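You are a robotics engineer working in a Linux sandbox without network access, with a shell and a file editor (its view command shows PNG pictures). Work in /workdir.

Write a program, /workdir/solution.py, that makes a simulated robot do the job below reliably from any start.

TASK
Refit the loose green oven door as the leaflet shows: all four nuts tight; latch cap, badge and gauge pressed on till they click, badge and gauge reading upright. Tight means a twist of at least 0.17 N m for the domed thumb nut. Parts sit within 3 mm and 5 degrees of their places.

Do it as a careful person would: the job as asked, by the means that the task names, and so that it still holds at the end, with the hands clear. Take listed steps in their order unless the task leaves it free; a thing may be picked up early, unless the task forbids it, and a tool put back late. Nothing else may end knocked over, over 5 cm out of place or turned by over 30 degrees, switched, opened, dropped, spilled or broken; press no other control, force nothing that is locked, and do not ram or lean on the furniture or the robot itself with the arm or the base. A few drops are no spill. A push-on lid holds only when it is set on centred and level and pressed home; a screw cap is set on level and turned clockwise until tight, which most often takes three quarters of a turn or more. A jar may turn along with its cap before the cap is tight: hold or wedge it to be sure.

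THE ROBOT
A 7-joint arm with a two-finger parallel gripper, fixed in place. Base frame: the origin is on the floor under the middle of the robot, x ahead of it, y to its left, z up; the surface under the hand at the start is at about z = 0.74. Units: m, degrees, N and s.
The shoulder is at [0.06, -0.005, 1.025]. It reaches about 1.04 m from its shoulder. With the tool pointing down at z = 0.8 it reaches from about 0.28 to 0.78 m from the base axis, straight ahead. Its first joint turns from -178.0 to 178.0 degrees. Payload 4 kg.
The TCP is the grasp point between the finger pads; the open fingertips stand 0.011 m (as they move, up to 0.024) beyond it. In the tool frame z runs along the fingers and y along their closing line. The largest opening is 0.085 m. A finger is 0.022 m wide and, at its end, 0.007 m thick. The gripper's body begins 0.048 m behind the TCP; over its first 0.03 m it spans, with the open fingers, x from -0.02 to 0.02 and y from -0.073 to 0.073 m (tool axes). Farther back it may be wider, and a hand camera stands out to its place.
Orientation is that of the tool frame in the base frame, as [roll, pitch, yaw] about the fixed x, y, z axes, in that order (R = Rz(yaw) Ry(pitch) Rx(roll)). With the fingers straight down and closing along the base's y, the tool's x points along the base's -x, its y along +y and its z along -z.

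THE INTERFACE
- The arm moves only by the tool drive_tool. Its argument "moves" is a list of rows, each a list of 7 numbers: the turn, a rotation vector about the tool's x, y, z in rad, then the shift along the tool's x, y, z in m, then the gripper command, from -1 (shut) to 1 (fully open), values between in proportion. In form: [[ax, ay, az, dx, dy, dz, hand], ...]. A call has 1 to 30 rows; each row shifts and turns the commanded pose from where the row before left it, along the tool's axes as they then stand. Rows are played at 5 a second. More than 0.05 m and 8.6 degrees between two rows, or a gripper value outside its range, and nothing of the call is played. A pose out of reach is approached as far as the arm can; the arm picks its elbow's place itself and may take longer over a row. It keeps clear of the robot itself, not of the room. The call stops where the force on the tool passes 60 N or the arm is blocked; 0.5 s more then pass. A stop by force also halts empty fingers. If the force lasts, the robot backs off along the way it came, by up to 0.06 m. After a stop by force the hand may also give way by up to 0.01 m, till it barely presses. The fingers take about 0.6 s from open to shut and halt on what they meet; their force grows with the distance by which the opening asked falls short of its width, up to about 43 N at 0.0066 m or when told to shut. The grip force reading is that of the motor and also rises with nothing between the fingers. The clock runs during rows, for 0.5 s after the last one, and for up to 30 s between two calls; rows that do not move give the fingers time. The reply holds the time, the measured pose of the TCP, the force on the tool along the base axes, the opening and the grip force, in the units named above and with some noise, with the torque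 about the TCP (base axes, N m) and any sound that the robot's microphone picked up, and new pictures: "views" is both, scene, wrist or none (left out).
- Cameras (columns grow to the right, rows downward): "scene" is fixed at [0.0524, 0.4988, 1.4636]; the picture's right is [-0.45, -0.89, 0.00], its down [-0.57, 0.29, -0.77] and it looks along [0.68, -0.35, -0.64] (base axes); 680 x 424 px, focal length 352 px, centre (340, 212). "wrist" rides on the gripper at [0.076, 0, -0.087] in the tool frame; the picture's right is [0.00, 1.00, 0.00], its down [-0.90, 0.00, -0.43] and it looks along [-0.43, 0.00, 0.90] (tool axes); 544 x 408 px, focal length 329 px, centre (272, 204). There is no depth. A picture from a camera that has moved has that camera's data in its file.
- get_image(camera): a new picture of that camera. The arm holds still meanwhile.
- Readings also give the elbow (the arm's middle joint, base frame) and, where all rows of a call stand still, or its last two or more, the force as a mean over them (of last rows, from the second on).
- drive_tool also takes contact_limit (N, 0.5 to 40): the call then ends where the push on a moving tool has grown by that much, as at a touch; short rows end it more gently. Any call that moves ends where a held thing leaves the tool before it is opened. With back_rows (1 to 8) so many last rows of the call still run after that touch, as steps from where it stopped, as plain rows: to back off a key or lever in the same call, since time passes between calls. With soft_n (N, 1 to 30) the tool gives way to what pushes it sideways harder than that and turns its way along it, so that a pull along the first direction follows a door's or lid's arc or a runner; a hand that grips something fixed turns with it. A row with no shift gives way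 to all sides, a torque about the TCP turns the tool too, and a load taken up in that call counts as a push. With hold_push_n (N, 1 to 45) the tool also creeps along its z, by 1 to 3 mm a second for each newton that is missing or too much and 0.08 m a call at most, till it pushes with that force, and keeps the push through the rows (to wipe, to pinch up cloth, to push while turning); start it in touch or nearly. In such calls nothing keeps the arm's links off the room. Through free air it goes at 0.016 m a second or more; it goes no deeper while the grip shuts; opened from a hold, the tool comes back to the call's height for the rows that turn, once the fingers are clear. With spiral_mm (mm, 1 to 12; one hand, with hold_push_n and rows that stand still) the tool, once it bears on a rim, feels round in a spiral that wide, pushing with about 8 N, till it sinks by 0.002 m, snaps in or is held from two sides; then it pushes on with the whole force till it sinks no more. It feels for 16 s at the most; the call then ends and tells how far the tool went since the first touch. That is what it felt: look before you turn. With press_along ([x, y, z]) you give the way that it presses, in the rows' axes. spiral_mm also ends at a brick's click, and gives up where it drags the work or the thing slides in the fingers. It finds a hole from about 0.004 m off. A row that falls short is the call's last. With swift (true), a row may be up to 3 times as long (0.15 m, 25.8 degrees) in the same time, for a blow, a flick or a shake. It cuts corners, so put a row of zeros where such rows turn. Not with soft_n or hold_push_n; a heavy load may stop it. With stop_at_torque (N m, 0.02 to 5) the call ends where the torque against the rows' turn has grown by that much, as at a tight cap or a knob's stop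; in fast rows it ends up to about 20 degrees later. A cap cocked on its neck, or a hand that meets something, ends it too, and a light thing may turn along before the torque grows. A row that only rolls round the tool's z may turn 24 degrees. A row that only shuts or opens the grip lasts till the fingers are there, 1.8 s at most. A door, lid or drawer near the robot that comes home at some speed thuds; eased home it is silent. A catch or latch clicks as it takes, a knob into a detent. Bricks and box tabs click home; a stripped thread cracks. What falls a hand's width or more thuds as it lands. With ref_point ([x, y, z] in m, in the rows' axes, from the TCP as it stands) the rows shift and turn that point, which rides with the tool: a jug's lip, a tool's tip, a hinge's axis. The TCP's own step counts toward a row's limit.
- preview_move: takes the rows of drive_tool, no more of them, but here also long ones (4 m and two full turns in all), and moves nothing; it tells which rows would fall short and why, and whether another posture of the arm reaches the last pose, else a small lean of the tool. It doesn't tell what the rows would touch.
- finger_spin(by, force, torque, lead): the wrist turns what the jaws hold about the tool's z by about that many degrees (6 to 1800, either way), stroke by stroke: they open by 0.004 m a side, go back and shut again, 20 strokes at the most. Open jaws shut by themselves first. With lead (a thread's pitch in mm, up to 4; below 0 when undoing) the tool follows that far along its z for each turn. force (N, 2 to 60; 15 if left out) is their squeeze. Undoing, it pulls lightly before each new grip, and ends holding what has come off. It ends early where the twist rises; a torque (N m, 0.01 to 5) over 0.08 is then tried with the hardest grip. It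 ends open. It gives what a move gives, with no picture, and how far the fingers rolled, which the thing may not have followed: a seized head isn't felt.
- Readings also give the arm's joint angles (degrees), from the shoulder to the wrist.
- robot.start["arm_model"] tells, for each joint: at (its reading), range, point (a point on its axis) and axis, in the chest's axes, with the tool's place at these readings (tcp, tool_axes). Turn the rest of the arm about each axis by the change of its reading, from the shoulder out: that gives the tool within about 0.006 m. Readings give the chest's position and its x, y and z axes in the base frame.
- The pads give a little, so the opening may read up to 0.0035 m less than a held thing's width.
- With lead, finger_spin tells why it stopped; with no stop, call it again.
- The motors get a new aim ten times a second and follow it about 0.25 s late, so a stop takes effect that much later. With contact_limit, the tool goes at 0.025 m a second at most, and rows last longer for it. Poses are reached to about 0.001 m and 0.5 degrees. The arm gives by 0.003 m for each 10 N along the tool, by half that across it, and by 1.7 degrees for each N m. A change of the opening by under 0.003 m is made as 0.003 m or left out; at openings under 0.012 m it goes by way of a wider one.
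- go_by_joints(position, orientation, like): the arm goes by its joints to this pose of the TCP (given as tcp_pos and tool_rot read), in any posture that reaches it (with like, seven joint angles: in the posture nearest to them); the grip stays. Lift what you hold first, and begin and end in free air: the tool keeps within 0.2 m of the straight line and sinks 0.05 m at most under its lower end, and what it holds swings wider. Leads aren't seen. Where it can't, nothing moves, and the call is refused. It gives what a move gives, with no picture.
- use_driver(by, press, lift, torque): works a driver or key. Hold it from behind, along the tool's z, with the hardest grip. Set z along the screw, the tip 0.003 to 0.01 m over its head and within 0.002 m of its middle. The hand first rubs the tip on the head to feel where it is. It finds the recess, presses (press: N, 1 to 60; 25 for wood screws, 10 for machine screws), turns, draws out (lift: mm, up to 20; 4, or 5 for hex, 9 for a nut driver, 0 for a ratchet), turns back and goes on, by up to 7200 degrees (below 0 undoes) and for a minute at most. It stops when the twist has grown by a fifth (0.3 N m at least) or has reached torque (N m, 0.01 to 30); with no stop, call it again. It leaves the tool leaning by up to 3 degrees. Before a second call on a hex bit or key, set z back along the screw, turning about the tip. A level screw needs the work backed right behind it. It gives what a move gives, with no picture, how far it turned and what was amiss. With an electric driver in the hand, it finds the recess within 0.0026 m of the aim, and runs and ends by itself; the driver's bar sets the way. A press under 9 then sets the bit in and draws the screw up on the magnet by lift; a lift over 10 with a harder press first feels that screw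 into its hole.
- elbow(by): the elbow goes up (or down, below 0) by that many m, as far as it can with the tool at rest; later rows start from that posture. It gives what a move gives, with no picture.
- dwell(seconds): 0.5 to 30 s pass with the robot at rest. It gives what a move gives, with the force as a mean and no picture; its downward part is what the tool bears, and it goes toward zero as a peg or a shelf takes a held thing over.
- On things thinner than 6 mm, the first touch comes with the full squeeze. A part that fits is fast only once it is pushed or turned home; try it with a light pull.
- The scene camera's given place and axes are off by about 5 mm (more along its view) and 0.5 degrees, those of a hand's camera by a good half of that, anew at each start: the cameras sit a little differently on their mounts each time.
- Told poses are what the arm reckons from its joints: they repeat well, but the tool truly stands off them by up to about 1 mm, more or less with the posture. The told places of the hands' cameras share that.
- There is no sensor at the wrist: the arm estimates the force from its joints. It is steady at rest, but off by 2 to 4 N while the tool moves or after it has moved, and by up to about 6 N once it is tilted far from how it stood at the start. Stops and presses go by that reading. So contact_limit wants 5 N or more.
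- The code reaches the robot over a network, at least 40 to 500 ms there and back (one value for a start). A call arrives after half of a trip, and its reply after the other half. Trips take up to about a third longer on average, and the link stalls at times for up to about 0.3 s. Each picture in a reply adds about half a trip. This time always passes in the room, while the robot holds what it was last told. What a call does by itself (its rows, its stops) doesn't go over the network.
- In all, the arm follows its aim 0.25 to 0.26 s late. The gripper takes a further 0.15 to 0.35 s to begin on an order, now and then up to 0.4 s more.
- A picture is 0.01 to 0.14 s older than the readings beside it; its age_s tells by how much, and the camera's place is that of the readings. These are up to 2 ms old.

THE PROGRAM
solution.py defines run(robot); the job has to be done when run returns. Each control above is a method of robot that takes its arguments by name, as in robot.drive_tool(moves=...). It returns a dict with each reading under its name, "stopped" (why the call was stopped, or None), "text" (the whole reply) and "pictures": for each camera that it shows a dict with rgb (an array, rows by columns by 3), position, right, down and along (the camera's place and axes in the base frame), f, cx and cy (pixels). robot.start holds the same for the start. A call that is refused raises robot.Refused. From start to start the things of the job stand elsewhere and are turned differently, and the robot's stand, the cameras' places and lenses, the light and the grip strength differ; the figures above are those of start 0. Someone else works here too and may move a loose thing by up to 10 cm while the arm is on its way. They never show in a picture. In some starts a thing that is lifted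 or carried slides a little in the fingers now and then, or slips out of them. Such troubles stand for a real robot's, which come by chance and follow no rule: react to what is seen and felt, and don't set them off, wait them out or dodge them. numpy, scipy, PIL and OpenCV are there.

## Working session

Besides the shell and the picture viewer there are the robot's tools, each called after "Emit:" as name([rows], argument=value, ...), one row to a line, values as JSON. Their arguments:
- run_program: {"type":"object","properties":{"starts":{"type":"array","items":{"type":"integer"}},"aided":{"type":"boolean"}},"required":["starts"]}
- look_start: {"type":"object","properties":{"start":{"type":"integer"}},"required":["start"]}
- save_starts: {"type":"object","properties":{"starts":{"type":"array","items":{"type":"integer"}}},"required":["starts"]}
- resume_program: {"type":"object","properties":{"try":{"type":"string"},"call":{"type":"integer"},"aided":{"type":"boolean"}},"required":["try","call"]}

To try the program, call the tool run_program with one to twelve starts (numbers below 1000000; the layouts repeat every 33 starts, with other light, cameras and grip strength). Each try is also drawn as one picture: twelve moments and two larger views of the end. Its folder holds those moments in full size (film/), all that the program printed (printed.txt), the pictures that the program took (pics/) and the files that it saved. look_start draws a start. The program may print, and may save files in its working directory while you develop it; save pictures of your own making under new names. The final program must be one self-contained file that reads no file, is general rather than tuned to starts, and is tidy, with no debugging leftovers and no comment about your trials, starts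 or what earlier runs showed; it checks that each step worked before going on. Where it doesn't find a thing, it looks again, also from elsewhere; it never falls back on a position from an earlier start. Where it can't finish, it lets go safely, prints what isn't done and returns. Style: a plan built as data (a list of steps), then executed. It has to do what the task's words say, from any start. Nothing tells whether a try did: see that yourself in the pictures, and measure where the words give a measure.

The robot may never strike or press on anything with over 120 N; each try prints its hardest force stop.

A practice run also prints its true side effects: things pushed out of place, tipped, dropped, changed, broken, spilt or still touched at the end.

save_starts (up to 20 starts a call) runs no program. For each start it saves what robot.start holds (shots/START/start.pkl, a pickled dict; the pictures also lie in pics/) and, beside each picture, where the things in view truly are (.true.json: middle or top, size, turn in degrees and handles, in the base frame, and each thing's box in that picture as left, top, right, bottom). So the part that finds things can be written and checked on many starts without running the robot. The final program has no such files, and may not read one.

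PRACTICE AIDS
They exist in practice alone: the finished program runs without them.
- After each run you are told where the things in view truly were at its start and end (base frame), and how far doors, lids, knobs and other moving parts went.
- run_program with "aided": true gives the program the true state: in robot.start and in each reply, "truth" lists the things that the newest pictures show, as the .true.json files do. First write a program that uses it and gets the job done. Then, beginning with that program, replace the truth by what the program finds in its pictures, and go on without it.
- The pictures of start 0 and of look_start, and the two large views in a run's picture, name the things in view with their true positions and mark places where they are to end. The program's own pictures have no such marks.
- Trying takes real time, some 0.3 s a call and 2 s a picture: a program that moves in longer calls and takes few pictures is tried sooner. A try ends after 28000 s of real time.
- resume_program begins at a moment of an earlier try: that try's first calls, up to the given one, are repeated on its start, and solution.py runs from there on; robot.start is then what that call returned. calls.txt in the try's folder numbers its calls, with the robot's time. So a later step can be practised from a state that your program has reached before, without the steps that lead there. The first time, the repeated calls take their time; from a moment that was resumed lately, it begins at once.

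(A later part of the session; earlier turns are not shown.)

Emit:
run_program(starts=[1000,1001,1002,1003,1004,1005,1006,1007,1008,1009,1010,1011], aided=false)

```text
start 1000: the program ran to its end; ended at 1254 s after 261 calls; force stops 0; side effects: none; picture: runs/030_start1000/film.png
truly, at the start (base frame, m): hinge strap middle [0.472, -0.39, 0.751], turned 150.0 degrees; hinge strap middle [0.681, -0.399, 0.751], turned 65.0 degrees; handle pillar middle [0.375, 0.162, 0.753], turned -85.0 degrees; handle pillar middle [0.424, 0.206, 0.753], turned -140.0 degrees; handle bar middle [0.652, 0.284, 0.745], turned 79.0 degrees; latch bush middle [0.263, 0.141, 0.744], turned 1.0 degrees; latch bar middle [0.552, 0.258, 0.757], turned 25.0 degrees; domed thumb nut middle [0.23, -0.13, 0.749], turned 3.0 degrees; latch cap middle [0.328, 0.264, 0.747], turned 155.0 degrees; name badge middle [0.55, 0.179, 0.745], turned 177.0 degrees; heat gauge middle [0.558, 0.335, 0.749], turned -87.0 degrees; loose oven door middle [0.425, -0.08, 0.78], turned -90.0 degrees; leaflet middle [0.695, -0.091, 0.873], turned -91.0 degrees
truly, at the end (base frame, m): hinge strap middle [0.501, -0.234, 0.785], turned -90.0 degrees; hinge strap middle [0.348, -0.233, 0.785], turned -93.0 degrees; handle pillar middle [0.45, 0.093, 0.787], turned -147.0 degrees; handle pillar middle [0.45, -0.008, 0.787], turned -171.0 degrees; handle bar middle [0.45, 0.042, 0.805], turned -90.0 degrees; latch bush middle [0.366, 0.015, 0.778], turned -43.0 degrees; latch bar middle [0.365, 0.068, 0.799], turned -89.0 degrees; domed thumb nut middle [0.45, 0.092, 0.82], turned 155.0 degrees; domed thumb nut middle [0.35, -0.215, 0.795], turned 91.0 degrees; domed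 thumb nut middle [0.23, -0.13, 0.749], turned 3.0 degrees; latch cap middle [0.365, 0.015, 0.798], turned -156.0 degrees; name badge middle [0.55, 0.179, 0.745], turned 177.0 degrees; heat gauge middle [0.558, 0.335, 0.749], turned -87.0 degrees; loose oven door middle [0.425, -0.08, 0.78], turned -90.0 degrees; leaflet middle [0.695, -0.091, 0.873], turned -91.0 degrees
outer nut on the handle: the controller broke the call off; the robot may have moved
outer nut on the handle: the controller broke the call off; the robot may have moved
outer nut on the handle: the controller broke the call off; the robot may have moved
outer nut on the handle: the nut does not run down and get tight
outer nut on the handle: the nut does not run down and get tight
outer nut on the handle: the nut does not run down and get tight
outer nut on the handle: the nut does not run down and get tight
outer nut on the handle: the nut does not run down and get tight
Stopped: gave up on the outer nut on the handle
Not done: outer nut on the handle, inner nut on the handle, heat gauge, name badge

start 1001: the program ran to its end; ended at 1410 s after 298 calls; force stops 0; side effects: none; picture: runs/030_start1001/film.png
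truly, at the start (base frame, m): hinge strap middle [0.636, 0.296, 0.751], turned 30.0 degrees; hinge strap middle [0.77, 0.272, 0.751], turned -140.0 degrees; handle pillar middle [0.298, 0.707, 0.753], turned -12.0 degrees; handle pillar middle [0.158, 0.543, 0.753], turned -36.0 degrees; handle bar middle [0.272, 0.62, 0.745], turned 44.0 degrees; latch bush middle [0.2, 0.674, 0.744], turned 30.0 degrees; latch bar middle [0.104, 0.611, 0.757], turned 26.0 degrees; domed thumb nut middle [0.25, 0.299, 0.749], turned 149.0 degrees; domed thumb nut middle [0.578, 0.158, 0.749], turned 143.0 degrees; domed thumb nut middle [0.53, 0.176, 0.749], turned -6.0 degrees; domed thumb nut middle [0.463, 0.133, 0.749], turned 21.0 degrees; latch cap middle [0.136, 0.441, 0.747], turned 160.0 degrees; name badge middle [0.259, 0.821, 0.745], turned 68.0 degrees; heat gauge middle [0.008, 0.612, 0.749], turned 38.0 degrees; loose oven door middle [0.392, 0.421, 0.78], turned -45.0 degrees; model hotplate lid middle [0.679, 0.099, 0.746], turned -42.0 degrees
truly, at the end (base frame, m): hinge strap middle [0.448, 0.259, 0.785], turned -45.0 degrees; hinge strap middle [0.555, 0.365, 0.785], turned -45.0 degrees; handle pillar middle [0.36, 0.49, 0.787], turned -113.0 degrees; handle bar middle [0.324, 0.524, 0.805], turned -45.0 degrees; latch bush middle [0.283, 0.446, 0.778], turned 41.0 degrees; latch bar middle [0.245, 0.482, 0.799], turned -45.0 degrees; domed thumb nut middle [0.289, 0.56, 0.82], turned -102.0 degrees; domed thumb nut middle [0.435, 0.272, 0.795], turned -60.0 degrees; latch cap middle [0.283, 0.446, 0.798], turned 146.0 degrees; name badge middle [0.259, 0.821, 0.745], turned 68.0 degrees; heat gauge middle [0.008, 0.612, 0.749], turned 38.0 degrees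; loose oven door middle [0.393, 0.421, 0.78], turned -45.0 degrees; leaflet middle [0.573, 0.608, 0.873], turned -43.0 degrees
nut on the upper strap: it does not go onto its pins
latch bush: the arm was stopped on its way: stopped in row 5: the held thing left the tool; the commanded pose is now the measured one
outer nut on the handle: the controller broke the call off; the robot may have moved
outer nut on the handle: the controller broke the call off; the robot may have moved
outer nut on the handle: the controller broke the call off; the robot may have moved
outer nut on the handle: the nut does not run down and get tight
outer nut on the handle: the nut does not run down and get tight
outer nut on the handle: the nut does not run down and get tight
outer nut on the handle: the nut does not run down and get tight
outer nut on the handle: the nut does not run down and get tight
Stopped: gave up on the outer nut on the handle
Not done: outer nut on the handle, inner nut on the handle, heat gauge, name badge

start 1002: the program ran to its end; ended at 1403 s after 289 calls; force stops 0; side effects: none; picture: runs/030_start1002/film.png
truly, at the start (base frame, m): hinge strap middle [0.51, -0.313, 0.751], turned 5.0 degrees; hinge strap middle [0.698, -0.382, 0.751], turned 18.0 degrees; handle pillar middle [0.755, 0.305, 0.753], turned 52.0 degrees; handle pillar middle [0.391, 0.198, 0.753], turned 33.0 degrees; handle bar middle [0.674, 0.194, 0.745], turned 12.0 degrees; latch bush middle [0.41, 0.146, 0.744], turned 56.0 degrees; latch bar middle [0.526, 0.273, 0.757], turned -41.0 degrees; domed thumb nut middle [0.378, -0.312, 0.749], turned -109.0 degrees; domed thumb nut middle [0.579, -0.415, 0.749], turned 114.0 degrees; domed thumb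 nut middle [0.309, -0.275, 0.749], turned -82.0 degrees; domed thumb nut middle [0.315, -0.379, 0.749], turned 115.0 degrees; latch cap middle [0.307, -0.065, 0.747], turned -37.0 degrees; name badge middle [0.38, 0.344, 0.745], turned -168.0 degrees; heat gauge middle [0.298, 0.112, 0.749], turned 165.0 degrees
truly, at the end (base frame, m): hinge strap middle [0.401, -0.234, 0.785], turned -89.0 degrees; hinge strap middle [0.55, -0.233, 0.785], turned -90.0 degrees; handle pillar middle [0.501, 0.091, 0.787], turned 50.0 degrees; handle pillar middle [0.5, -0.007, 0.787], turned -1.0 degrees; handle bar middle [0.5, 0.041, 0.805], turned -90.0 degrees; latch bush middle [0.416, 0.015, 0.778], turned -148.0 degrees; latch bar middle [0.415, 0.068, 0.799], turned -90.0 degrees; domed thumb nut middle [0.5, 0.092, 0.82], turned 78.0 degrees; domed thumb nut middle [0.579, -0.415, 0.749], turned 114.0 degrees; domed thumb nut middle [0.4, -0.215, 0.795], turned -76.0 degrees; domed thumb nut middle [0.55, -0.215, 0.795], turned 52.0 degrees; latch cap middle [0.415, 0.015, 0.798], turned -97.0 degrees; name badge middle [0.38, 0.344, 0.745], turned -168.0 degrees; heat gauge middle [0.298, 0.112, 0.749], turned 165.0 degrees; loose oven door middle [0.475, -0.08, 0.78], turned -90.0 degrees; leaflet middle [0.749, -0.073, 0.873], turned -90.0 degrees
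latch bush: the arm was stopped on its way: stopped in row 5: the held thing left the tool; the commanded pose is now the measured one
outer nut on the handle: the controller broke the call off; the robot may have moved
outer nut on the handle: the controller broke the call off; the robot may have moved
outer nut on the handle: the controller broke the call off; the robot may have moved
outer nut on the handle: the nut does not run down and get tight
outer nut on the handle: the nut does not run down and get tight
outer nut on the handle: the nut does not run down and get tight
outer nut on the handle: the nut does not run down and get tight
outer nut on the handle: the nut does not run down and get tight
Stopped: gave up on the outer nut on the handle
Not done: outer nut on the handle, inner nut on the handle, heat gauge, name badge

start 1003: the program ran to its end; ended at 1533 s after 320 calls; force stops 0; side effects: none; picture: runs/030_start1003/film.png
truly, at the start (base frame, m): hinge strap middle [0.697, 0.274, 0.751], turned 37.0 degrees; hinge strap middle [0.79, 0.249, 0.751], turned 44.0 degrees; handle pillar middle [0.274, 0.73, 0.753], turned -158.0 degrees; handle pillar middle [0.136, 0.644, 0.753], turned 19.0 degrees; handle bar middle [0.279, 0.603, 0.745], turned 43.0 degrees; latch bush middle [0.173, 0.485, 0.744], turned 70.0 degrees; latch bar middle [0.2, 0.668, 0.757], turned -48.0 degrees; domed thumb nut middle [0.608, -0.004, 0.749], turned -175.0 degrees; domed thumb nut middle [0.511, 0.058, 0.749], turned -125.0 degrees; domed thumb nut middle [0.382, 0.181, 0.749], turned -4.0 degrees; domed thumb nut middle [0.639, 0.057, 0.749], turned 12.0 degrees; latch cap middle [0.169, 0.549, 0.747], turned -54.0 degrees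; name badge middle [0.343, 0.767, 0.745], turned 169.0 degrees; heat gauge middle [0.05, 0.535, 0.749], turned -22.0 degrees; model hotplate lid middle [0.665, 0.014, 0.746], turned -43.0 degrees; loose oven door middle [0.428, 0.385, 0.78], turned -45.0 degrees
truly, at the end (base frame, m): hinge strap middle [0.483, 0.223, 0.785], turned -45.0 degrees; hinge strap middle [0.589, 0.329, 0.775], turned -45.0 degrees; handle pillar middle [0.324, 0.525, 0.787], turned -180.0 degrees; handle pillar middle [0.394, 0.455, 0.787], turned -18.0 degrees; handle bar middle [0.359, 0.488, 0.805], turned -45.0 degrees; latch bush middle [0.318, 0.411, 0.778], turned 23.0 degrees; latch bar middle [0.28, 0.448, 0.799], turned -45.0 degrees; domed thumb nut middle [0.324, 0.525, 0.82], turned 146.0 degrees; domed thumb nut middle [0.47, 0.237, 0.795], turned 150.0 degrees; domed thumb nut middle [0.326, 0.205, 0.749], turned -5.0 degrees; domed thumb nut middle [0.576, 0.343, 0.795], turned 57.0 degrees; latch cap middle [0.318, 0.41, 0.798], turned -159.0 degrees; name badge middle [0.343, 0.767, 0.745], turned 169.0 degrees; heat gauge middle [0.05, 0.535, 0.749], turned -22.0 degrees; loose oven door middle [0.428, 0.385, 0.78], turned -45.0 degrees; leaflet middle [0.61, 0.578, 0.873], turned -46.0 degrees
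nut on the upper strap: the arm was stopped on its way: stopped in row 4: the held thing left the tool; the commanded pose is now the measured one
outer nut on the handle: the arm was stopped on its way: stopped in row 5: the held thing left the tool; the commanded pose is now the measured one
outer nut on the handle: the controller broke the call off; the robot may have moved
outer nut on the handle: the controller broke the call off; the robot may have moved
outer nut on the handle: the nut does not run down and get tight
outer nut on the handle: the nut does not run down and get tight
outer nut on the handle: the nut does not run down and get tight
outer nut on the handle: the nut does not run down and get tight
outer nut on the handle: the nut does not run down and get tight
Stopped: gave up on the outer nut on the handle
Not done: outer nut on the handle, inner nut on the handle, heat gauge, name badge

start 1004: the program ran to its end; ended at 1287 s after 251 calls; force stops 0; side effects: none; picture: runs/030_start1004/film.png
truly, at the start (base frame, m): hinge strap middle [0.62, -0.231, 0.751], turned -125.0 degrees; hinge strap middle [0.347, -0.178, 0.751], turned -176.0 degrees; handle pillar middle [0.507, 0.511, 0.753], turned 33.0 degrees; handle pillar middle [0.321, 0.458, 0.753], turned 77.0 degrees; handle bar middle [0.516, 0.303, 0.745], turned -5.0 degrees; latch bush middle [0.393, 0.315, 0.744], turned 168.0 degrees; latch bar middle [0.549, 0.392, 0.757], turned -8.0 degrees; domed thumb nut middle [0.346, -0.246, 0.749], turned 65.0 degrees; domed thumb nut middle [0.514, -0.265, 0.749], turned 81.0 degrees; domed thumb nut middle [0.297, -0.236, 0.749], turned 120.0 degrees; domed thumb nut middle [0.302, 0.065, 0.749],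 turned -122.0 degrees; latch cap middle [0.662, 0.441, 0.747], turned 63.0 degrees; name badge middle [0.408, 0.389, 0.745], turned 41.0 degrees; heat gauge middle [0.581, 0.461, 0.749], turned 172.0 degrees; loose oven door middle [0.475, 0.07, 0.78], turned -90.0 degrees; leaflet middle [0.73, 0.089, 0.873], turned -89.0 degrees
truly, at the end (base frame, m): hinge strap middle [0.4, -0.084, 0.785], turned -90.0 degrees; hinge strap middle [0.55, -0.084, 0.785], turned -90.0 degrees; handle pillar middle [0.5, 0.141, 0.787], turned 6.0 degrees; handle pillar middle [0.5, 0.241, 0.787], turned 45.0 degrees; handle bar middle [0.5, 0.191, 0.805], turned -90.0 degrees; latch bush middle [0.415, 0.165, 0.778], turned 175.0 degrees; latch bar middle [0.416, 0.218, 0.799], turned -90.0 degrees; domed thumb nut middle [0.5, 0.242, 0.82], turned 38.0 degrees; domed thumb nut middle [0.4, -0.065, 0.795], turned 89.0 degrees; domed thumb nut middle [0.297, -0.236, 0.749], turned 120.0 degrees; domed thumb nut middle [0.55, -0.065, 0.795], turned 128.0 degrees; latch cap middle [0.415, 0.165, 0.798], turned 142.0 degrees; name badge middle [0.408, 0.389, 0.745], turned 41.0 degrees; heat gauge middle [0.581, 0.461, 0.749], turned 172.0 degrees; loose oven door middle [0.475, 0.07, 0.78], turned -90.0 degrees; leaflet middle [0.73, 0.089, 0.873], turned -89.0 degrees
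outer nut on the handle: the controller broke the call off; the robot may have moved
outer nut on the handle: the controller broke the call off; the robot may have moved
outer nut on the handle: the controller broke the call off; the robot may have moved
outer nut on the handle: the nut does not run down and get tight
outer nut on the handle: the nut does not run down and get tight
outer nut on the handle: the nut does not run down and get tight
outer nut on the handle: the nut does not run down and get tight
outer nut on the handle: the nut does not run down and get tight
Stopped: gave up on the outer nut on the handle
Not done: outer nut on the handle, inner nut on the handle, heat gauge, name badge

start 1005: the program ran to its end; ended at 1351 s after 322 calls; force stops 0; side effects: none; picture: runs/030_start1005/film.png
truly, at the start (base frame, m): hinge strap middle [0.395, -0.315, 0.751], turned 3.0 degrees; hinge strap middle [0.487, -0.404, 0.751], turned 7.0 degrees; handle pillar middle [0.243, -0.088, 0.753], turned 84.0 degrees; handle pillar middle [0.487, 0.319, 0.753], turned -31.0 degrees; handle bar middle [0.501, 0.17, 0.745], turned -1.0 degrees; latch bush middle [0.256, 0.103, 0.744], turned 92.0 degrees; latch bar middle [0.561, 0.236, 0.757], turned 15.0 degrees; domed thumb nut middle [0.525, -0.335, 0.749], turned -42.0 degrees; domed thumb nut middle [0.24, -0.316, 0.749], turned -104.0 degrees; domed thumb nut middle [0.359, -0.422, 0.749], turned 97.0 degrees; domed thumb nut middle [0.39, -0.464, 0.749], turned -176.0 degrees; latch cap middle [0.239, -0.041, 0.747], turned 124.0 degrees; name badge middle [0.278, 0.178, 0.745], turned -160.0 degrees; heat gauge middle [0.338, 0.321, 0.749], turned 168.0 degrees;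 leaflet middle [0.694, -0.053, 0.873], turned -89.0 degrees; loose oven door middle [0.425, -0.08, 0.78], turned -90.0 degrees
truly, at the end (base frame, m): hinge strap middle [0.35, -0.234, 0.785], turned -90.0 degrees; hinge strap middle [0.501, -0.233, 0.785], turned -90.0 degrees; handle pillar middle [0.45, -0.008, 0.787], turned 117.0 degrees; handle pillar middle [0.45, 0.092, 0.787], turned 122.0 degrees; handle bar middle [0.451, 0.041, 0.805], turned -90.0 degrees; latch bush middle [0.366, 0.015, 0.778], turned 89.0 degrees; latch bar middle [0.366, 0.068, 0.799], turned -90.0 degrees; domed thumb nut middle [0.5, -0.215, 0.795], turned -88.0 degrees; domed thumb nut middle [0.24, -0.316, 0.749], turned -104.0 degrees; domed thumb nut middle [0.45, 0.092, 0.82], turned 154.0 degrees; domed thumb nut middle [0.35, -0.215, 0.795], turned -99.0 degrees; latch cap middle [0.365, 0.015, 0.798], turned -107.0 degrees; name badge middle [0.278, 0.178, 0.745], turned -160.0 degrees; heat gauge middle [0.338, 0.321, 0.749], turned 168.0 degrees; loose oven door middle [0.425, -0.08, 0.78], turned -90.0 degrees; leaflet middle [0.694, -0.053, 0.873], turned -89.0 degrees
outer pillar: the arm was stopped on its way: stopped in row 5: the held thing left the tool; the commanded pose is now the measured one
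outer nut on the handle: it does not go onto its pins
outer nut on the handle: the controller broke the call off; the robot may have moved
outer nut on the handle: the controller broke the call off; the robot may have moved
outer nut on the handle: the nut does not run down and get tight
outer nut on the handle: the nut does not run down and get tight
outer nut on the handle: the nut does not run down and get tight
outer nut on the handle: the nut does not run down and get tight
outer nut on the handle: the nut does not run down and get tight
Stopped: gave up on the outer nut on the handle
Not done: outer nut on the handle, inner nut on the handle, heat gauge, name badge

start 1006: the program ran to its end; ended at 1281 s after 253 calls; force stops 0; side effects: none; picture: runs/030_start1006/film.png
truly, at the start (base frame, m): hinge strap middle [0.516, -0.157, 0.751], turned 2.0 degrees; hinge strap middle [0.748, -0.192, 0.751], turned 11.0 degrees; handle pillar middle [0.359, 0.324, 0.753], turned -92.0 degrees; handle pillar middle [0.352, 0.228, 0.753], turned -172.0 degrees; handle bar middle [0.56, 0.386, 0.745], turned -9.0 degrees; latch bush middle [0.414, 0.365, 0.744], turned 107.0 degrees; latch bar middle [0.526, 0.505, 0.757], turned -127.0 degrees; domed thumb nut middle [0.606, -0.275, 0.749], turned -99.0 degrees; domed thumb nut middle [0.382, -0.302, 0.749], turned 100.0 degrees; domed thumb nut middle [0.511, -0.224, 0.749], turned 95.0 degrees; domed thumb nut middle [0.388, -0.111, 0.749], turned 57.0 degrees; latch cap middle [0.635, 0.458, 0.747], turned -18.0 degrees; name badge middle [0.746, 0.443, 0.745], turned -105.0 degrees; heat gauge middle [0.426, 0.46, 0.749], turned 160.0 degrees; loose oven door middle [0.525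, 0.12, 0.78], turned -90.0 degrees
truly, at the end (base frame, m): hinge strap middle [0.45, -0.034, 0.785], turned -90.0 degrees; hinge strap middle [0.6, -0.034, 0.785], turned -90.0 degrees; handle pillar middle [0.551, 0.292, 0.787], turned -61.0 degrees; handle pillar middle [0.551, 0.193, 0.787], turned -164.0 degrees; handle bar middle [0.55, 0.241, 0.805], turned -91.0 degrees; latch bush middle [0.466, 0.215, 0.778], turned 61.0 degrees; latch bar middle [0.465, 0.269, 0.799], turned -90.0 degrees; domed thumb nut middle [0.45, -0.015, 0.795], turned -131.0 degrees; domed thumb nut middle [0.382, -0.302, 0.749], turned 100.0 degrees; domed thumb nut middle [0.6, -0.015, 0.795], turned 21.0 degrees; domed thumb nut middle [0.55, 0.292, 0.82], turned 97.0 degrees; latch cap middle [0.465, 0.215, 0.798], turned 45.0 degrees; name badge middle [0.746, 0.443, 0.745], turned -105.0 degrees; heat gauge middle [0.426, 0.46, 0.749], turned 160.0 degrees; loose oven door middle [0.525, 0.12, 0.78], turned -90.0 degrees; leaflet middle [0.786, 0.093, 0.873], turned -89.0 degrees
outer nut on the handle: the controller broke the call off; the robot may have moved
outer nut on the handle: the controller broke the call off; the robot may have moved
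outer nut on the handle: the nut does not run down and get tight
outer nut on the handle: the nut does not run down and get tight
outer nut on the handle: the nut does not run down and get tight
outer nut on the handle: the nut does not run down and get tight
outer nut on the handle: the nut does not run down and get tight
outer nut on the handle: the nut does not run down and get tight
Stopped: gave up on the outer nut on the handle
Not done: outer nut on the handle, inner nut on the handle, heat gauge, name badge

start 1007: the program ran to its end; ended at 1412 s after 320 calls; force stops 0; side effects: none; picture: runs/030_start1007/film.png
truly, at the start (base frame, m): hinge strap middle [0.615, -0.2, 0.751], turned -1.0 degrees; hinge strap middle [0.593, -0.272, 0.751], turned 165.0 degrees; handle pillar middle [0.406, 0.369, 0.753], turned -36.0 degrees; handle pillar middle [0.354, 0.389, 0.753], turned 143.0 degrees; handle bar middle [0.56, 0.333, 0.745], turned -6.0 degrees; latch bush middle [0.425, 0.417, 0.744], turned 69.0 degrees; latch bar middle [0.756, 0.403, 0.757], turned -55.0 degrees; domed thumb nut middle [0.455, -0.278, 0.749], turned -99.0 degrees; domed thumb nut middle [0.358, -0.109, 0.749], turned 3.0 degrees; domed thumb nut middle [0.361, 0.067, 0.749], turned -97.0 degrees; domed thumb nut middle [0.358, -0.047, 0.749], turned 171.0 degrees; latch cap middle [0.34, 0.486, 0.747], turned 58.0 degrees; name badge middle [0.52, 0.43, 0.745], turned -116.0 degrees; heat gauge middle [0.437, 0.316, 0.749], turned 85.0 degrees
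truly, at the end (base frame, m): hinge strap middle [0.45, -0.084, 0.785], turned -90.0 degrees; hinge strap middle [0.6, -0.084, 0.785], turned -90.0 degrees; handle pillar middle [0.551, 0.142, 0.787], turned -109.0 degrees; handle pillar middle [0.551, 0.242, 0.787], turned 137.0 degrees; handle bar middle [0.549, 0.192, 0.805], turned -90.0 degrees; latch bush middle [0.465, 0.165, 0.778], turned 57.0 degrees; latch bar middle [0.465, 0.219, 0.799], turned -90.0 degrees; domed thumb nut middle [0.55, 0.242, 0.82], turned 34.0 degrees; domed thumb nut middle [0.45, -0.065, 0.795], turned -82.0 degrees; domed thumb nut middle [0.6, -0.065, 0.795], turned 171.0 degrees; domed thumb nut middle [0.358, -0.047, 0.749], turned 171.0 degrees; latch cap middle [0.465, 0.165, 0.798], turned -83.0 degrees; name badge middle [0.52, 0.43, 0.745], turned -116.0 degrees; heat gauge middle [0.437, 0.316, 0.749], turned 85.0 degrees; loose oven door middle [0.525, 0.07, 0.78], turned -90.0 degrees; leaflet middle [0.79, 0.089, 0.873], turned -92.0 degrees
nut on the upper strap: the arm was stopped on its way: stopped in row 4: the held thing left the tool; the commanded pose is now the measured one
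nut on the upper strap: the arm was stopped on its way: stopped in row 7: the held thing left the tool; the commanded pose is now the measured one
outer nut on the handle: the controller broke the call off; the robot may have moved
outer nut on the handle: the controller broke the call off; the robot may have moved
outer nut on the handle: the controller broke the call off; the robot may have moved
outer nut on the handle: the nut does not run down and get tight
outer nut on the handle: the nut does not run down and get tight
outer nut on the handle: the nut does not run down and get tight
outer nut on the handle: the nut does not run down and get tight
outer nut on the handle: the nut does not run down and get tight
Stopped: gave up on the outer nut on the handle
Not done: outer nut on the handle, inner nut on the handle, heat gauge, name badge

start 1008: the program ran to its end; ended at 1341 s after 266 calls; force stops 0; side effects: none; picture: runs/030_start1008/film.png
truly, at the start (base frame, m): hinge strap middle [0.675, 0.224, 0.751], turned 38.0 degrees; hinge strap middle [0.848, 0.306, 0.751], turned 156.0 degrees; handle pillar middle [0.23, 0.448, 0.753], turned -96.0 degrees; handle pillar middle [0.172, 0.388, 0.753], turned -56.0 degrees; handle bar middle [0.312, 0.538, 0.745], turned -136.0 degrees; latch bar middle [0.361, 0.685, 0.757], turned 31.0 degrees; domed thumb nut middle [0.631, 0.099, 0.749], turned 120.0 degrees; domed thumb nut middle [0.774, 0.176, 0.749], turned -127.0 degrees; domed thumb nut middle [0.529, 0.017, 0.749], turned 154.0 degrees; domed thumb nut middle [0.664, 0.022, 0.749], turned 140.0 degrees; name badge middle [0.236, 0.658, 0.745], turned 123.0 degrees; heat gauge middle [0.142, 0.629, 0.749],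 turned -119.0 degrees; loose oven door middle [0.463, 0.35, 0.78], turned -45.0 degrees; leaflet middle [0.62, 0.561, 0.873], turned -46.0 degrees
truly, at the end (base frame, m): hinge strap middle [0.519, 0.189, 0.785], turned -45.0 degrees; hinge strap middle [0.625, 0.294, 0.785], turned -45.0 degrees; handle pillar middle [0.359, 0.49, 0.787], turned -21.0 degrees; handle pillar middle [0.43, 0.418, 0.787], turned -84.0 degrees; handle bar middle [0.394, 0.454, 0.805], turned -45.0 degrees; latch bush middle [0.354, 0.375, 0.778], turned 110.0 degrees; latch bar middle [0.316, 0.412, 0.799], turned -45.0 degrees; domed thumb nut middle [0.631, 0.099, 0.749], turned 120.0 degrees; domed thumb nut middle [0.505, 0.201, 0.795], turned 35.0 degrees; domed thumb nut middle [0.359, 0.489, 0.82], turned 98.0 degrees; domed thumb nut middle [0.612, 0.307, 0.795], turned 165.0 degrees; latch cap middle [0.354, 0.375, 0.798], turned -114.0 degrees; name badge middle [0.236, 0.658, 0.745], turned 123.0 degrees; heat gauge middle [0.142, 0.629, 0.749], turned -119.0 degrees; loose oven door middle [0.463, 0.35, 0.78], turned -45.0 degrees; leaflet middle [0.62, 0.561, 0.873], turned -46.0 degrees
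outer nut on the handle: the controller broke the call off; the robot may have moved
outer nut on the handle: the controller broke the call off; the robot may have moved
outer nut on the handle: the controller broke the call off; the robot may have moved
outer nut on the handle: the nut does not run down and get tight
outer nut on the handle: the nut does not run down and get tight
outer nut on the handle: the nut does not run down and get tight
outer nut on the handle: the nut does not run down and get tight
outer nut on the handle: the nut does not run down and get tight
Stopped: gave up on the outer nut on the handle
Not done: outer nut on the handle, inner nut on the handle, heat gauge, name badge

start 1009: the program ran to its end; ended at 1439 s after 312 calls; force stops 0; side effects: none; picture: runs/030_start1009/film.png
truly, at the start (base frame, m): hinge strap middle [0.54, -0.166, 0.751], turned -1.0 degrees; hinge strap middle [0.503, -0.252, 0.751], turned -28.0 degrees; handle pillar middle [0.54, 0.386, 0.753], turned -163.0 degrees; handle pillar middle [0.403, 0.359, 0.753], turned 9.0 degrees; handle bar middle [0.649, 0.315, 0.745], turned -11.0 degrees; latch bush middle [0.292, 0.296, 0.744], turned 173.0 degrees; latch bar middle [0.473, 0.387, 0.757], turned 89.0 degrees; domed thumb nut middle [0.39, -0.16, 0.749], turned -105.0 degrees; domed thumb nut middle [0.296, -0.264, 0.749], turned -30.0 degrees; domed thumb nut middle [0.32, -0.207, 0.749], turned 21.0 degrees; domed thumb nut middle [0.293, 0.013, 0.749], turned 131.0 degrees; latch cap middle [0.341, 0.31, 0.747], turned 75.0 degrees; name badge middle [0.665, 0.433, 0.745], turned 77.0 degrees; heat gauge middle [0.386, 0.416, 0.749], turned 53.0 degrees; loose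 oven door middle [0.475, 0.07, 0.78], turned -90.0 degrees; leaflet middle [0.731, -0.043, 0.873], turned -91.0 degrees
truly, at the end (base frame, m): hinge strap middle [0.55, -0.085, 0.785], turned -90.0 degrees; hinge strap middle [0.383, -0.088, 0.785], turned -70.0 degrees; handle pillar middle [0.501, 0.241, 0.787], turned 177.0 degrees; handle pillar middle [0.501, 0.141, 0.787], turned -163.0 degrees; handle bar middle [0.5, 0.192, 0.805], turned -90.0 degrees; latch bush middle [0.416, 0.165, 0.778], turned 134.0 degrees; latch bar middle [0.415, 0.217, 0.799], turned -90.0 degrees; domed thumb nut middle [0.39, -0.16, 0.749], turned -105.0 degrees; domed thumb nut middle [0.55, -0.066, 0.795], turned -75.0 degrees; domed thumb nut middle [0.5, 0.242, 0.82], turned -36.0 degrees; domed thumb nut middle [0.4, -0.065, 0.795], turned -131.0 degrees; latch cap middle [0.415, 0.165, 0.798], turned 59.0 degrees; name badge middle [0.665, 0.433, 0.745], turned 77.0 degrees; heat gauge middle [0.386, 0.416, 0.749], turned 53.0 degrees; loose oven door middle [0.475, 0.07, 0.78], turned -90.0 degrees; leaflet middle [0.731, -0.043, 0.873], turned -91.0 degrees
nut on the lower strap: the arm was stopped on its way: stopped in row 11: the held thing left the tool; the commanded pose is now the measured one
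inner pillar: the arm was stopped on its way: stopped in row 5: the held thing left the tool; the commanded pose is now the measured one
outer nut on the handle: the controller broke the call off; the robot may have moved
outer nut on the handle: the controller broke the call off; the robot may have moved
outer nut on the handle: the controller broke the call off; the robot may have moved
outer nut on the handle: the nut does not run down and get tight
outer nut on the handle: the nut does not run down and get tight
outer nut on the handle: the nut does not run down and get tight
outer nut on the handle: the nut does not run down and get tight
outer nut on the handle: the nut does not run down and get tight
Stopped: gave up on the outer nut on the handle
Not done: outer nut on the handle, inner nut on the handle, heat gauge, name badge

start 1010: the program ran to its end; ended at 1386 s after 310 calls; force stops 0; side effects: none; picture: runs/030_start1010/film.png
truly, at the start (base frame, m): hinge strap middle [0.531, -0.325, 0.751], turned -14.0 degrees; hinge strap middle [0.544, -0.395, 0.751], turned -2.0 degrees; handle pillar middle [0.51, 0.336, 0.753], turned -94.0 degrees; handle pillar middle [0.576, 0.328, 0.753], turned -57.0 degrees; handle bar middle [0.553, 0.167, 0.745], turned -1.0 degrees; latch bush middle [0.384, 0.171, 0.744], turned 83.0 degrees; latch bar middle [0.519, 0.212, 0.757], turned -3.0 degrees; domed thumb nut middle [0.302, -0.272, 0.749], turned 18.0 degrees; domed thumb nut middle [0.628, -0.443, 0.749], turned -21.0 degrees; domed thumb nut middle [0.334, -0.37, 0.749], turned 32.0 degrees; domed thumb nut middle [0.698, -0.376, 0.749], turned -120.0 degrees; latch cap middle [0.315, 0.179, 0.747], turned 22.0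 degrees; name badge middle [0.653, 0.306, 0.745], turned 53.0 degrees; heat gauge middle [0.337, 0.321, 0.749], turned 67.0 degrees
truly, at the end (base frame, m): hinge strap middle [0.4, -0.234, 0.785], turned -90.0 degrees; hinge strap middle [0.551, -0.234, 0.785], turned -90.0 degrees; handle pillar middle [0.5, 0.092, 0.787], turned -111.0 degrees; handle pillar middle [0.5, -0.008, 0.787], turned -73.0 degrees; handle bar middle [0.5, 0.041, 0.805], turned -90.0 degrees; latch bush middle [0.415, 0.015, 0.778], turned 26.0 degrees; latch bar middle [0.415, 0.069, 0.799], turned -90.0 degrees; domed thumb nut middle [0.5, 0.092, 0.82], turned 50.0 degrees; domed thumb nut middle [0.55, -0.215, 0.795], turned -34.0 degrees; domed thumb nut middle [0.334, -0.37, 0.749], turned 32.0 degrees; domed thumb nut middle [0.4, -0.215, 0.795], turned 133.0 degrees; latch cap middle [0.415, 0.015, 0.798], turned -98.0 degrees; name badge middle [0.653, 0.306, 0.745], turned 53.0 degrees; heat gauge middle [0.337, 0.321, 0.749], turned 67.0 degrees; loose oven door middle [0.475, -0.08, 0.78], turned -90.0 degrees; leaflet middle [0.736, -0.008, 0.873], turned -90.0 degrees
upper hinge strap: the arm was stopped on its way: stopped in row 4: the held thing left the tool; the commanded pose is now the measured one
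nut on the lower strap: the arm was stopped on its way: stopped in row 4: the held thing left the tool; the commanded pose is now the measured one
inner pillar: the arm was stopped on its way: stopped in row 4: the held thing left the tool; the commanded pose is now the measured one
outer nut on the handle: the controller broke the call off; the robot may have moved
outer nut on the handle: the controller broke the call off; the robot may have moved
outer nut on the handle: the controller broke the call off; the robot may have moved
outer nut on the handle: the nut does not run down and get tight
outer nut on the handle: the nut does not run down and get tight
outer nut on the handle: the nut does not run down and get tight
outer nut on the handle: the nut does not run down and get tight
outer nut on the handle: the nut does not run down and get tight
Stopped: gave up on the outer nut on the handle
Not done: outer nut on the handle, inner nut on the handle, heat gauge, name badge

start 1011: the program ran to its end; ended at 1596 s after 388 calls; force stops 0; side effects: none; picture: runs/030_start1011/film.png
truly, at the start (base frame, m): hinge strap middle [0.544, -0.18, 0.751], turned 0.0 degrees; hinge strap middle [0.558, -0.274, 0.751], turned 11.0 degrees; handle pillar middle [0.284, 0.235, 0.753], turned -154.0 degrees; handle pillar middle [0.306, 0.359, 0.753], turned 113.0 degrees; handle bar middle [0.414, 0.422, 0.745], turned -144.0 degrees; latch bush middle [0.312, 0.133, 0.744], turned -80.0 degrees; latch bar middle [0.607, 0.393, 0.757], turned 3.0 degrees; domed thumb nut middle [0.571, -0.339, 0.749], turned 76.0 degrees; domed thumb nut middle [0.311, -0.026, 0.749], turned -178.0 degrees; domed thumb nut middle [0.403, -0.298,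 0.749], turned 91.0 degrees; domed thumb nut middle [0.365, -0.217, 0.749], turned 135.0 degrees; latch cap middle [0.645, 0.335, 0.747], turned 24.0 degrees; name badge middle [0.627, 0.45, 0.745], turned 0.0 degrees; heat gauge middle [0.503, 0.312, 0.749], turned -142.0 degrees; loose oven door middle [0.475, 0.07, 0.78], turned -90.0 degrees; leaflet middle [0.733, 0.065, 0.873], turned -91.0 degrees
truly, at the end (base frame, m): hinge strap middle [0.401, -0.084, 0.785], turned -90.0 degrees; hinge strap middle [0.55, -0.083, 0.785], turned -90.0 degrees; handle pillar middle [0.501, 0.241, 0.787], turned -176.0 degrees; handle pillar middle [0.5, 0.141, 0.787], turned 71.0 degrees; handle bar middle [0.5, 0.192, 0.805], turned -90.0 degrees; latch bush middle [0.415, 0.165, 0.778], turned -54.0 degrees; latch bar middle [0.416, 0.218, 0.799], turned -90.0 degrees; domed thumb nut middle [0.309, 0.359, 0.749], turned -161.0 degrees; domed thumb nut middle [0.4, -0.065, 0.795], turned 24.0 degrees; domed thumb nut middle [0.55, -0.065, 0.795], turned -125.0 degrees; latch cap middle [0.415, 0.165, 0.798], turned 23.0 degrees; name badge middle [0.627, 0.45, 0.745], turned 0.0 degrees; heat gauge middle [0.55, 0.294, 0.749], turned -139.0 degrees; loose oven door middle [0.475, 0.07, 0.78], turned -90.0 degrees
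upper hinge strap: the arm was stopped on its way: stopped in row 3: the held thing left the tool; the commanded pose is now the measured one
upper hinge strap: the arm was stopped on its way: stopped in row 4: the held thing left the tool; the commanded pose is now the measured one
outer nut on the handle: the controller broke the call off; the robot may have moved
outer nut on the handle: the controller broke the call off; the robot may have moved
outer nut on the handle: the nut does not run down and get tight
outer nut on the handle: the nut does not run down and get tight
outer nut on the handle: the nut does not run down and get tight
outer nut on the handle: the arm was stopped on its way: stopped in row 3: the held thing left the tool; the commanded pose is now the measured one
outer nut on the handle: the arm falls short of a pose
outer nut on the handle: it does not go onto its pins
Stopped: gave up on the outer nut on the handle
Not done: outer nut on the handle, inner nut on the handle, heat gauge, name badge
```

```bash
cd /workdir/runs/030_start1004; ls; tail -60 calls.txt | cut -c1-260
```

```text
calls.txt
film
film.png
pics
printed.txt
solution.py
189 796.1 s drive_tool
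190 797.5 s drive_tool
191 799.3 s drive_tool
192 800.9 s drive_tool
193 864.2 s drive_tool
194 866.1 s drive_tool
195 867.7 s drive_tool
196 869.4 s elbow
197 875.6 s drive_tool
198 877.8 s drive_tool
199 925.6 s drive_tool
200 927.2 s drive_tool
201 931.0 s drive_tool
202 933.0 s drive_tool
203 971.1 s drive_tool
204 977.9 s drive_tool
205 982.3 s drive_tool
206 984.8 s elbow
207 991.0 s drive_tool
208 993.2 s drive_tool
209 1016.8 s finger_spin
210 1029.6 s finger_spin
211 1041.0 s finger_spin
212 1053.0 s finger_spin
213 1054.5 s drive_tool
214 1056.1 s drive_tool
215 1057.7 s elbow
216 1061.5 s drive_tool
217 1063.6 s drive_tool
218 1076.4 s finger_spin
219 1088.0 s finger_spin
220 1099.5 s finger_spin
221 1111.2 s finger_spin
222 1112.7 s drive_tool
223 1114.5 s drive_tool
224 1117.8 s drive_tool
225 1119.8 s drive_tool
226 1133.2 s finger_spin
227 1145.4 s finger_spin
228 1157.0 s finger_spin
229 1168.7 s finger_spin
230 1169.8 s drive_tool
231 1171.6 s drive_tool
232 1174.6 s drive_tool
233 1176.8 s drive_tool
234 1189.1 s finger_spin
235 1202.3 s finger_spin
236 1213.9 s finger_spin
237 1225.9 s finger_spin
238 1227.4 s drive_tool
239 1229.2 s drive_tool
240 1232.3 s drive_tool
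241 1234.5 s drive_tool
242 1246.4 s finger_spin
243 1258.3 s finger_spin
244 1270.4 s finger_spin
245 1282.3 s finger_spin
246 1283.7 s drive_tool
247 1285.3 s drive_tool
248 1286.9 s drive_tool
```

```bash
cd /workdir/runs; for r in 030_*; do echo "== $r"; grep -n finger_spin $r/calls.txt | cut -c1-170 | head -14; done | head -150
```

```text
== 030_start1000
64:64 217.7 s finger_spin
65:65 289.9 s finger_spin
66:66 328.7 s finger_spin
91:91 440.6 s finger_spin
92:92 500.2 s finger_spin
93:93 555.1 s finger_spin
220:220 1001.2 s finger_spin
221:221 1014.9 s finger_spin
222:222 1026.3 s finger_spin
223:223 1038.0 s finger_spin
228:228 1057.3 s finger_spin
229:229 1068.6 s finger_spin
230:230 1080.2 s finger_spin
231:231 1091.9 s finger_spin
== 030_start1001
105:105 322.4 s finger_spin
106:106 394.7 s finger_spin
107:107 443.8 s finger_spin
122:122 533.5 s finger_spin
123:123 605.7 s finger_spin
124:124 658.4 s finger_spin
257:257 1112.8 s finger_spin
258:258 1124.2 s finger_spin
259:259 1135.6 s finger_spin
260:260 1147.3 s finger_spin
265:265 1169.0 s finger_spin
266:266 1180.4 s finger_spin
267:267 1205.2 s finger_spin
268:268 1216.7 s finger_spin
== 030_start1002
68:68 257.1 s finger_spin
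69:69 330.5 s finger_spin
70:70 370.2 s finger_spin
87:87 470.1 s finger_spin
88:88 543.0 s finger_spin
89:89 582.4 s finger_spin
248:248 1133.1 s finger_spin
249:249 1145.1 s finger_spin
250:250 1158.7 s finger_spin
251:251 1171.1 s finger_spin
256:256 1195.5 s finger_spin
257:257 1206.9 s finger_spin
258:258 1218.9 s finger_spin
259:259 1230.7 s finger_spin
== 030_start1003
134:134 482.6 s finger_spin
135:135 542.6 s finger_spin
136:136 604.9 s finger_spin
151:151 696.0 s finger_spin
152:152 768.5 s finger_spin
153:153 807.9 s finger_spin
280:280 1253.0 s finger_spin
281:281 1278.3 s finger_spin
282:282 1290.5 s finger_spin
283:283 1302.0 s finger_spin
288:288 1323.2 s finger_spin
289:289 1334.8 s finger_spin
290:290 1346.6 s finger_spin
291:291 1358.7 s finger_spin
== 030_start1004
64:64 232.4 s finger_spin
65:65 292.0 s finger_spin
66:66 344.9 s finger_spin
84:84 446.1 s finger_spin
85:85 518.5 s finger_spin
86:86 556.3 s finger_spin
209:209 1016.8 s finger_spin
210:210 1029.6 s finger_spin
211:211 1041.0 s finger_spin
212:212 1053.0 s finger_spin
218:218 1076.4 s finger_spin
219:219 1088.0 s finger_spin
220:220 1099.5 s finger_spin
221:221 1111.2 s finger_spin
== 030_start1005
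62:62 206.4 s finger_spin
63:63 279.6 s finger_spin
64:64 318.9 s finger_spin
86:86 428.2 s finger_spin
87:87 500.7 s finger_spin
88:88 540.1 s finger_spin
281:281 1096.5 s finger_spin
282:282 1108.1 s finger_spin
283:283 1119.8 s finger_spin
284:284 1131.5 s finger_spin
290:290 1152.7 s finger_spin
291:291 1164.2 s finger_spin
292:292 1175.6 s finger_spin
293:293 1187.9 s finger_spin
== 030_start1006
64:64 221.2 s finger_spin
65:65 293.1 s finger_spin
66:66 331.8 s finger_spin
94:94 448.2 s finger_spin
95:95 507.4 s finger_spin
96:96 559.6 s finger_spin
200:200 900.1 s finger_spin
205:205 969.0 s finger_spin
206:206 982.9 s finger_spin
207:207 994.8 s finger_spin
208:208 1006.0 s finger_spin
213:213 1026.3 s finger_spin
214:214 1037.6 s finger_spin
215:215 1048.8 s finger_spin
== 030_start1007
125:125 376.8 s finger_spin
126:126 436.8 s finger_spin
127:127 491.0 s finger_spin
156:156 627.8 s finger_spin
157:157 687.3 s finger_spin
158:158 738.6 s finger_spin
279:279 1150.6 s finger_spin
280:280 1162.3 s finger_spin
281:281 1173.7 s finger_spin
282:282 1185.5 s finger_spin
287:287 1207.5 s finger_spin
288:288 1218.6 s finger_spin
289:289 1230.0 s finger_spin
290:290 1241.3 s finger_spin
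== 030_start1008
74:74 257.6 s finger_spin
75:75 330.3 s finger_spin
76:76 378.2 s finger_spin
100:100 492.7 s finger_spin
101:101 565.2 s finger_spin
102:102 604.8 s finger_spin
225:225 1074.5 s finger_spin
226:226 1086.4 s finger_spin
227:227 1098.3 s finger_spin
228:228 1110.7 s finger_spin
233:233 1130.2 s finger_spin
234:234 1142.5 s finger_spin
235:235 1154.2 s finger_spin
236:236 1166.4 s finger_spin
== 030_start1009
86:86 301.9 s finger_spin
87:87 374.9 s finger_spin
88:88 413.9 s finger_spin
125:125 566.5 s finger_spin
126:126 626.3 s finger_spin
127:127 677.7 s finger_spin
271:271 1175.2 s finger_spin
272:272 1186.3 s finger_spin
273:273 1198.0 s finger_spin
274:274 1209.8 s finger_spin
279:279 1230.4 s finger_spin
280:280 1243.8 s finger_spin
281:281 1255.2 s finger_spin
282:282 1266.3 s finger_spin
```

```bash
cd /workdir/runs; ls -d 025_* | head -3; r=$(ls -d 025_* | head -1); grep -n "finger_spin" $r/solution.py; grep finger_spin $r/calls.txt; grep -rl "broke the call" --include=printed.txt --include=log.txt . | head -30; ls -la --time-style=full-iso 030_start1004 030_start1004/pics | head -30; cat ../dev/wrap.py
```

```text
025_start301
025_start302
025_start304
1537:            reply = arm.note(self.robot.finger_spin(by=1800, force=15, torque=TIGHT, lead=1.0))
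1667:            if name == 'finger_spin' and QUICK and _JOB[0].step is not None and PLAN.index(_JOB[0].step) in QUICK:
1668:                r = dict(self.r.finger_spin(**{**kw, 'by': 300})); r['stopped'] = 'twist (quick)'; r['fingers rolled'] = 2150
61 222.1 s finger_spin
62 294.4 s finger_spin
63 343.0 s finger_spin
78 432.9 s finger_spin
79 492.4 s finger_spin
80 546.1 s finger_spin
170 800.7 s finger_spin
171 873.2 s finger_spin
172 913.1 s finger_spin
188 1006.9 s finger_spin
189 1066.5 s finger_spin
190 1119.3 s finger_spin
./030_start1003/printed.txt
./030_start1009/printed.txt
./030_start1005/printed.txt
./030_start1001/printed.txt
./030_start1007/printed.txt
./030_start1008/printed.txt
./030_start1000/printed.txt
./030_start1006/printed.txt
./030_start1010/printed.txt
./030_start1002/printed.txt
./030_start1004/printed.txt
./030_start1011/printed.txt
030_start1004:
total 1520
drwxr-xr-x   4 agent agent    4096 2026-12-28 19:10:00.735021602 +0000 .
drwxr-xr-x 147 agent agent    4096 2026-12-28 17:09:21.679330862 +0000 ..
-rw-r--r--   1 agent agent    5556 1970-01-01 00:00:00.000000000 +0000 calls.txt
drwxr-xr-x   2 agent agent    4096 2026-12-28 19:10:00.647021606 +0000 film
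-rw-r--r--   1 agent agent 1435793 1970-01-01 00:00:00.000000000 +0000 film.png
drwxr-xr-x   2 agent agent    4096 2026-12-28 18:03:07.080536410 +0000 pics
-rw-r--r--   1 agent agent     711 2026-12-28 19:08:52.485550200 +0000 printed.txt
-rw-r--r--   1 agent agent   88356 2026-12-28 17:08:24.705287494 +0000 solution.py

030_start1004/pics:
total 15816
drwxr-xr-x 2 agent agent   4096 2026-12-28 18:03:07.080536410 +0000 .
drwxr-xr-x 4 agent agent   4096 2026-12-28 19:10:00.735021602 +0000 ..
-rw-r--r-- 1 agent agent    197 1970-01-01 00:00:00.000000000 +0000 000_scene.json
-rw-r--r-- 1 agent agent 457040 1970-01-01 00:00:00.000000000 +0000 000_scene.png
-rw-r--r-- 1 agent agent    197 1970-01-01 00:00:00.000000000 +0000 000_wrist.json
-rw-r--r-- 1 agent agent 280431 1970-01-01 00:00:00.000000000 +0000 000_wrist.png
-rw-r--r-- 1 agent agent    199 1970-01-01 00:00:00.000000000 +0000 003_wrist.json
-rw-r--r-- 1 agent agent 269130 1970-01-01 00:00:00.000000000 +0000 003_wrist.png
-rw-r--r-- 1 agent agent    203 1970-01-01 00:00:00.000000000 +0000 004_wrist.json
-rw-r--r-- 1 agent agent 289630 1970-01-01 00:00:00.000000000 +0000 004_wrist.png
-rw-r--r-- 1 agent agent    202 1970-01-01 00:00:00.000000000 +0000 006_wrist.json
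-rw-r--r-- 1 agent agent 280137 1970-01-01 00:00:00.000000000 +0000 006_wrist.png
-rw-r--r-- 1 agent agent    197 1970-01-01 00:00:00.000000000 +0000 008_wrist.json
-rw-r--r-- 1 agent agent 289104 1970-01-01 00:00:00.000000000 +0000 008_wrist.png
-rw-r--r-- 1 agent agent    197 1970-01-01 00:00:00.000000000 +0000 011_wrist.json
-rw-r--r-- 1 agent agent 267949 1970-01-01 00:00:00.000000000 +0000 011_wrist.png
-rw-r--r-- 1 agent agent    200 1970-01-01 00:00:00.000000000 +0000 012_wrist.json


# ======== development wrapper
import pickle, time, traceback, sys
_run, _LOG, _JOB = run, [], []
_F = open('log.txt', 'w')
def _say(*a): print(*a, file=_F, flush=True)
def _strip(r):
    r = {k: v for k, v in r.items() if k != 'arm_model'}
    if r.get('pictures'):
        r['pictures'] = {c: {**p, 'rgb': cv2.imencode('.png', p['rgb'])[1]} for c, p in r['pictures'].items()}
    return r
_PLAIN = {'t','tcp_pos','tool_rot','force','ft_torque','grip_width','grip_force','stopped','text','pictures','truth','joint angles','elbow','chest position','chest axes','mean force','arm_model',"joints allow a turn about the tool's z of"}
class _Spy:
    def __init__(self, robot):
        self.r, self.Refused, self.start = robot, robot.Refused, robot.start
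        _LOG.append(dict(name='start', reply=_strip(robot.start)))
    def __getattr__(self, name):
        def call(**kw):
            if name == 'finger_spin' and QUICK and _JOB[0].step is not None and PLAN.index(_JOB[0].step) in QUICK:
                r = dict(self.r.finger_spin(**{**kw, 'by': 300})); r['stopped'] = 'twist (quick)'; r['fingers rolled'] = 2150
            else:
                r = getattr(self.r, name)(**kw)
            j = _JOB[0]; f = sys._getframe(1); stack = []
            while f: stack.append(f.f_code.co_name); f = f.f_back
            stack = [s for s in stack if hasattr(Job, s) and s not in ('look', 'carry_out')]
            _LOG.append(dict(name=name, kw=kw, reply=_strip(r), where=stack[:1], step=j.step and PLAN.index(j.step), door=j.door, mount=j.mount,
                             in_hand=j.in_hand if j.held else None, loose=[(p.kind.name, p.pose) for p in j.loose]))
            if 'tcp_pos' in r:
                p = np.array(r['tcp_pos']) if j.door is None else apply(inv(j.door), r['tcp_pos'])
                _say('  #%d %.0fs %s %s%s uvz %s F %s w %.1f J %s %s %s' % (len(_LOG) - 1, r['t'], stack[:1], name if name != 'drive_tool' else len(kw['moves']),
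                     {k: v for k, v in kw.items() if k not in ('moves', 'position', 'orientation', 'like')} or '', (p * 1000).round(1).tolist(), np.round(r['force']).astype(int).tolist(), r['grip_width'] * 1000,
                     [round(a) for a in r['joint angles']], r['stopped'] or '', {k: v for k, v in r.items() if k not in _PLAIN} or ''))
            return r
        return call
_init, _carry, _fit, _read = Job.__init__, Job.carry_out, fit, read_print
def _new_init(self, robot): _JOB.append(self); self.step = None; _init(self, robot)
def _new_carry(self, step):
    self.step = step; _say('==', PLAN.index(step), step.what, 'real %.0f' % (time.time() - _T0)); _carry(self, step)
def fit(shape, T, views, *a, **k):
    U, m = _fit(shape, T, views, *a, **k); who = sys._getframe(1).f_code.co_name
    f = sys._getframe(1)
    while f.f_code.co_name in ('<genexpr>', '<listcomp>', 'likeliest'): f = f.f_back
    who = f.f_code.co_name
    if hasattr(Job, who) and len(_LOG[-1].get('fits', [])) < 3:
        e = inv(T) @ U
        _LOG[-1].setdefault('fits', []).append((who, T, U, m))
        _say('     fit', who, '%.2f' % m, (e[:3, 3] * 1000).round(1).tolist(), np.degrees(turn_of(e)).round(1).tolist())
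    return U, m
def read_print(kind, T, view):
    U, m = _read(kind, T, view); _say('     print %.2f turn %.1f' % (m, heading(inv(T) @ U))); return U, m
_print = print
def print(*a, **k):
    _print(*a, **k)
    if 'file' not in k: _print('!!', *a, file=_F, flush=True)
Job.__init__, Job.carry_out = _new_init, _new_carry
def run(robot):
    global _T0
    _T0 = time.time()
    try: _run(_Spy(robot))
    except Exception: print(traceback.format_exc()[-900:])
    finally:
        pickle.dump(_LOG, open('log.pkl', 'wb')); _say('real %.0f' % (time.time() - _T0))
```

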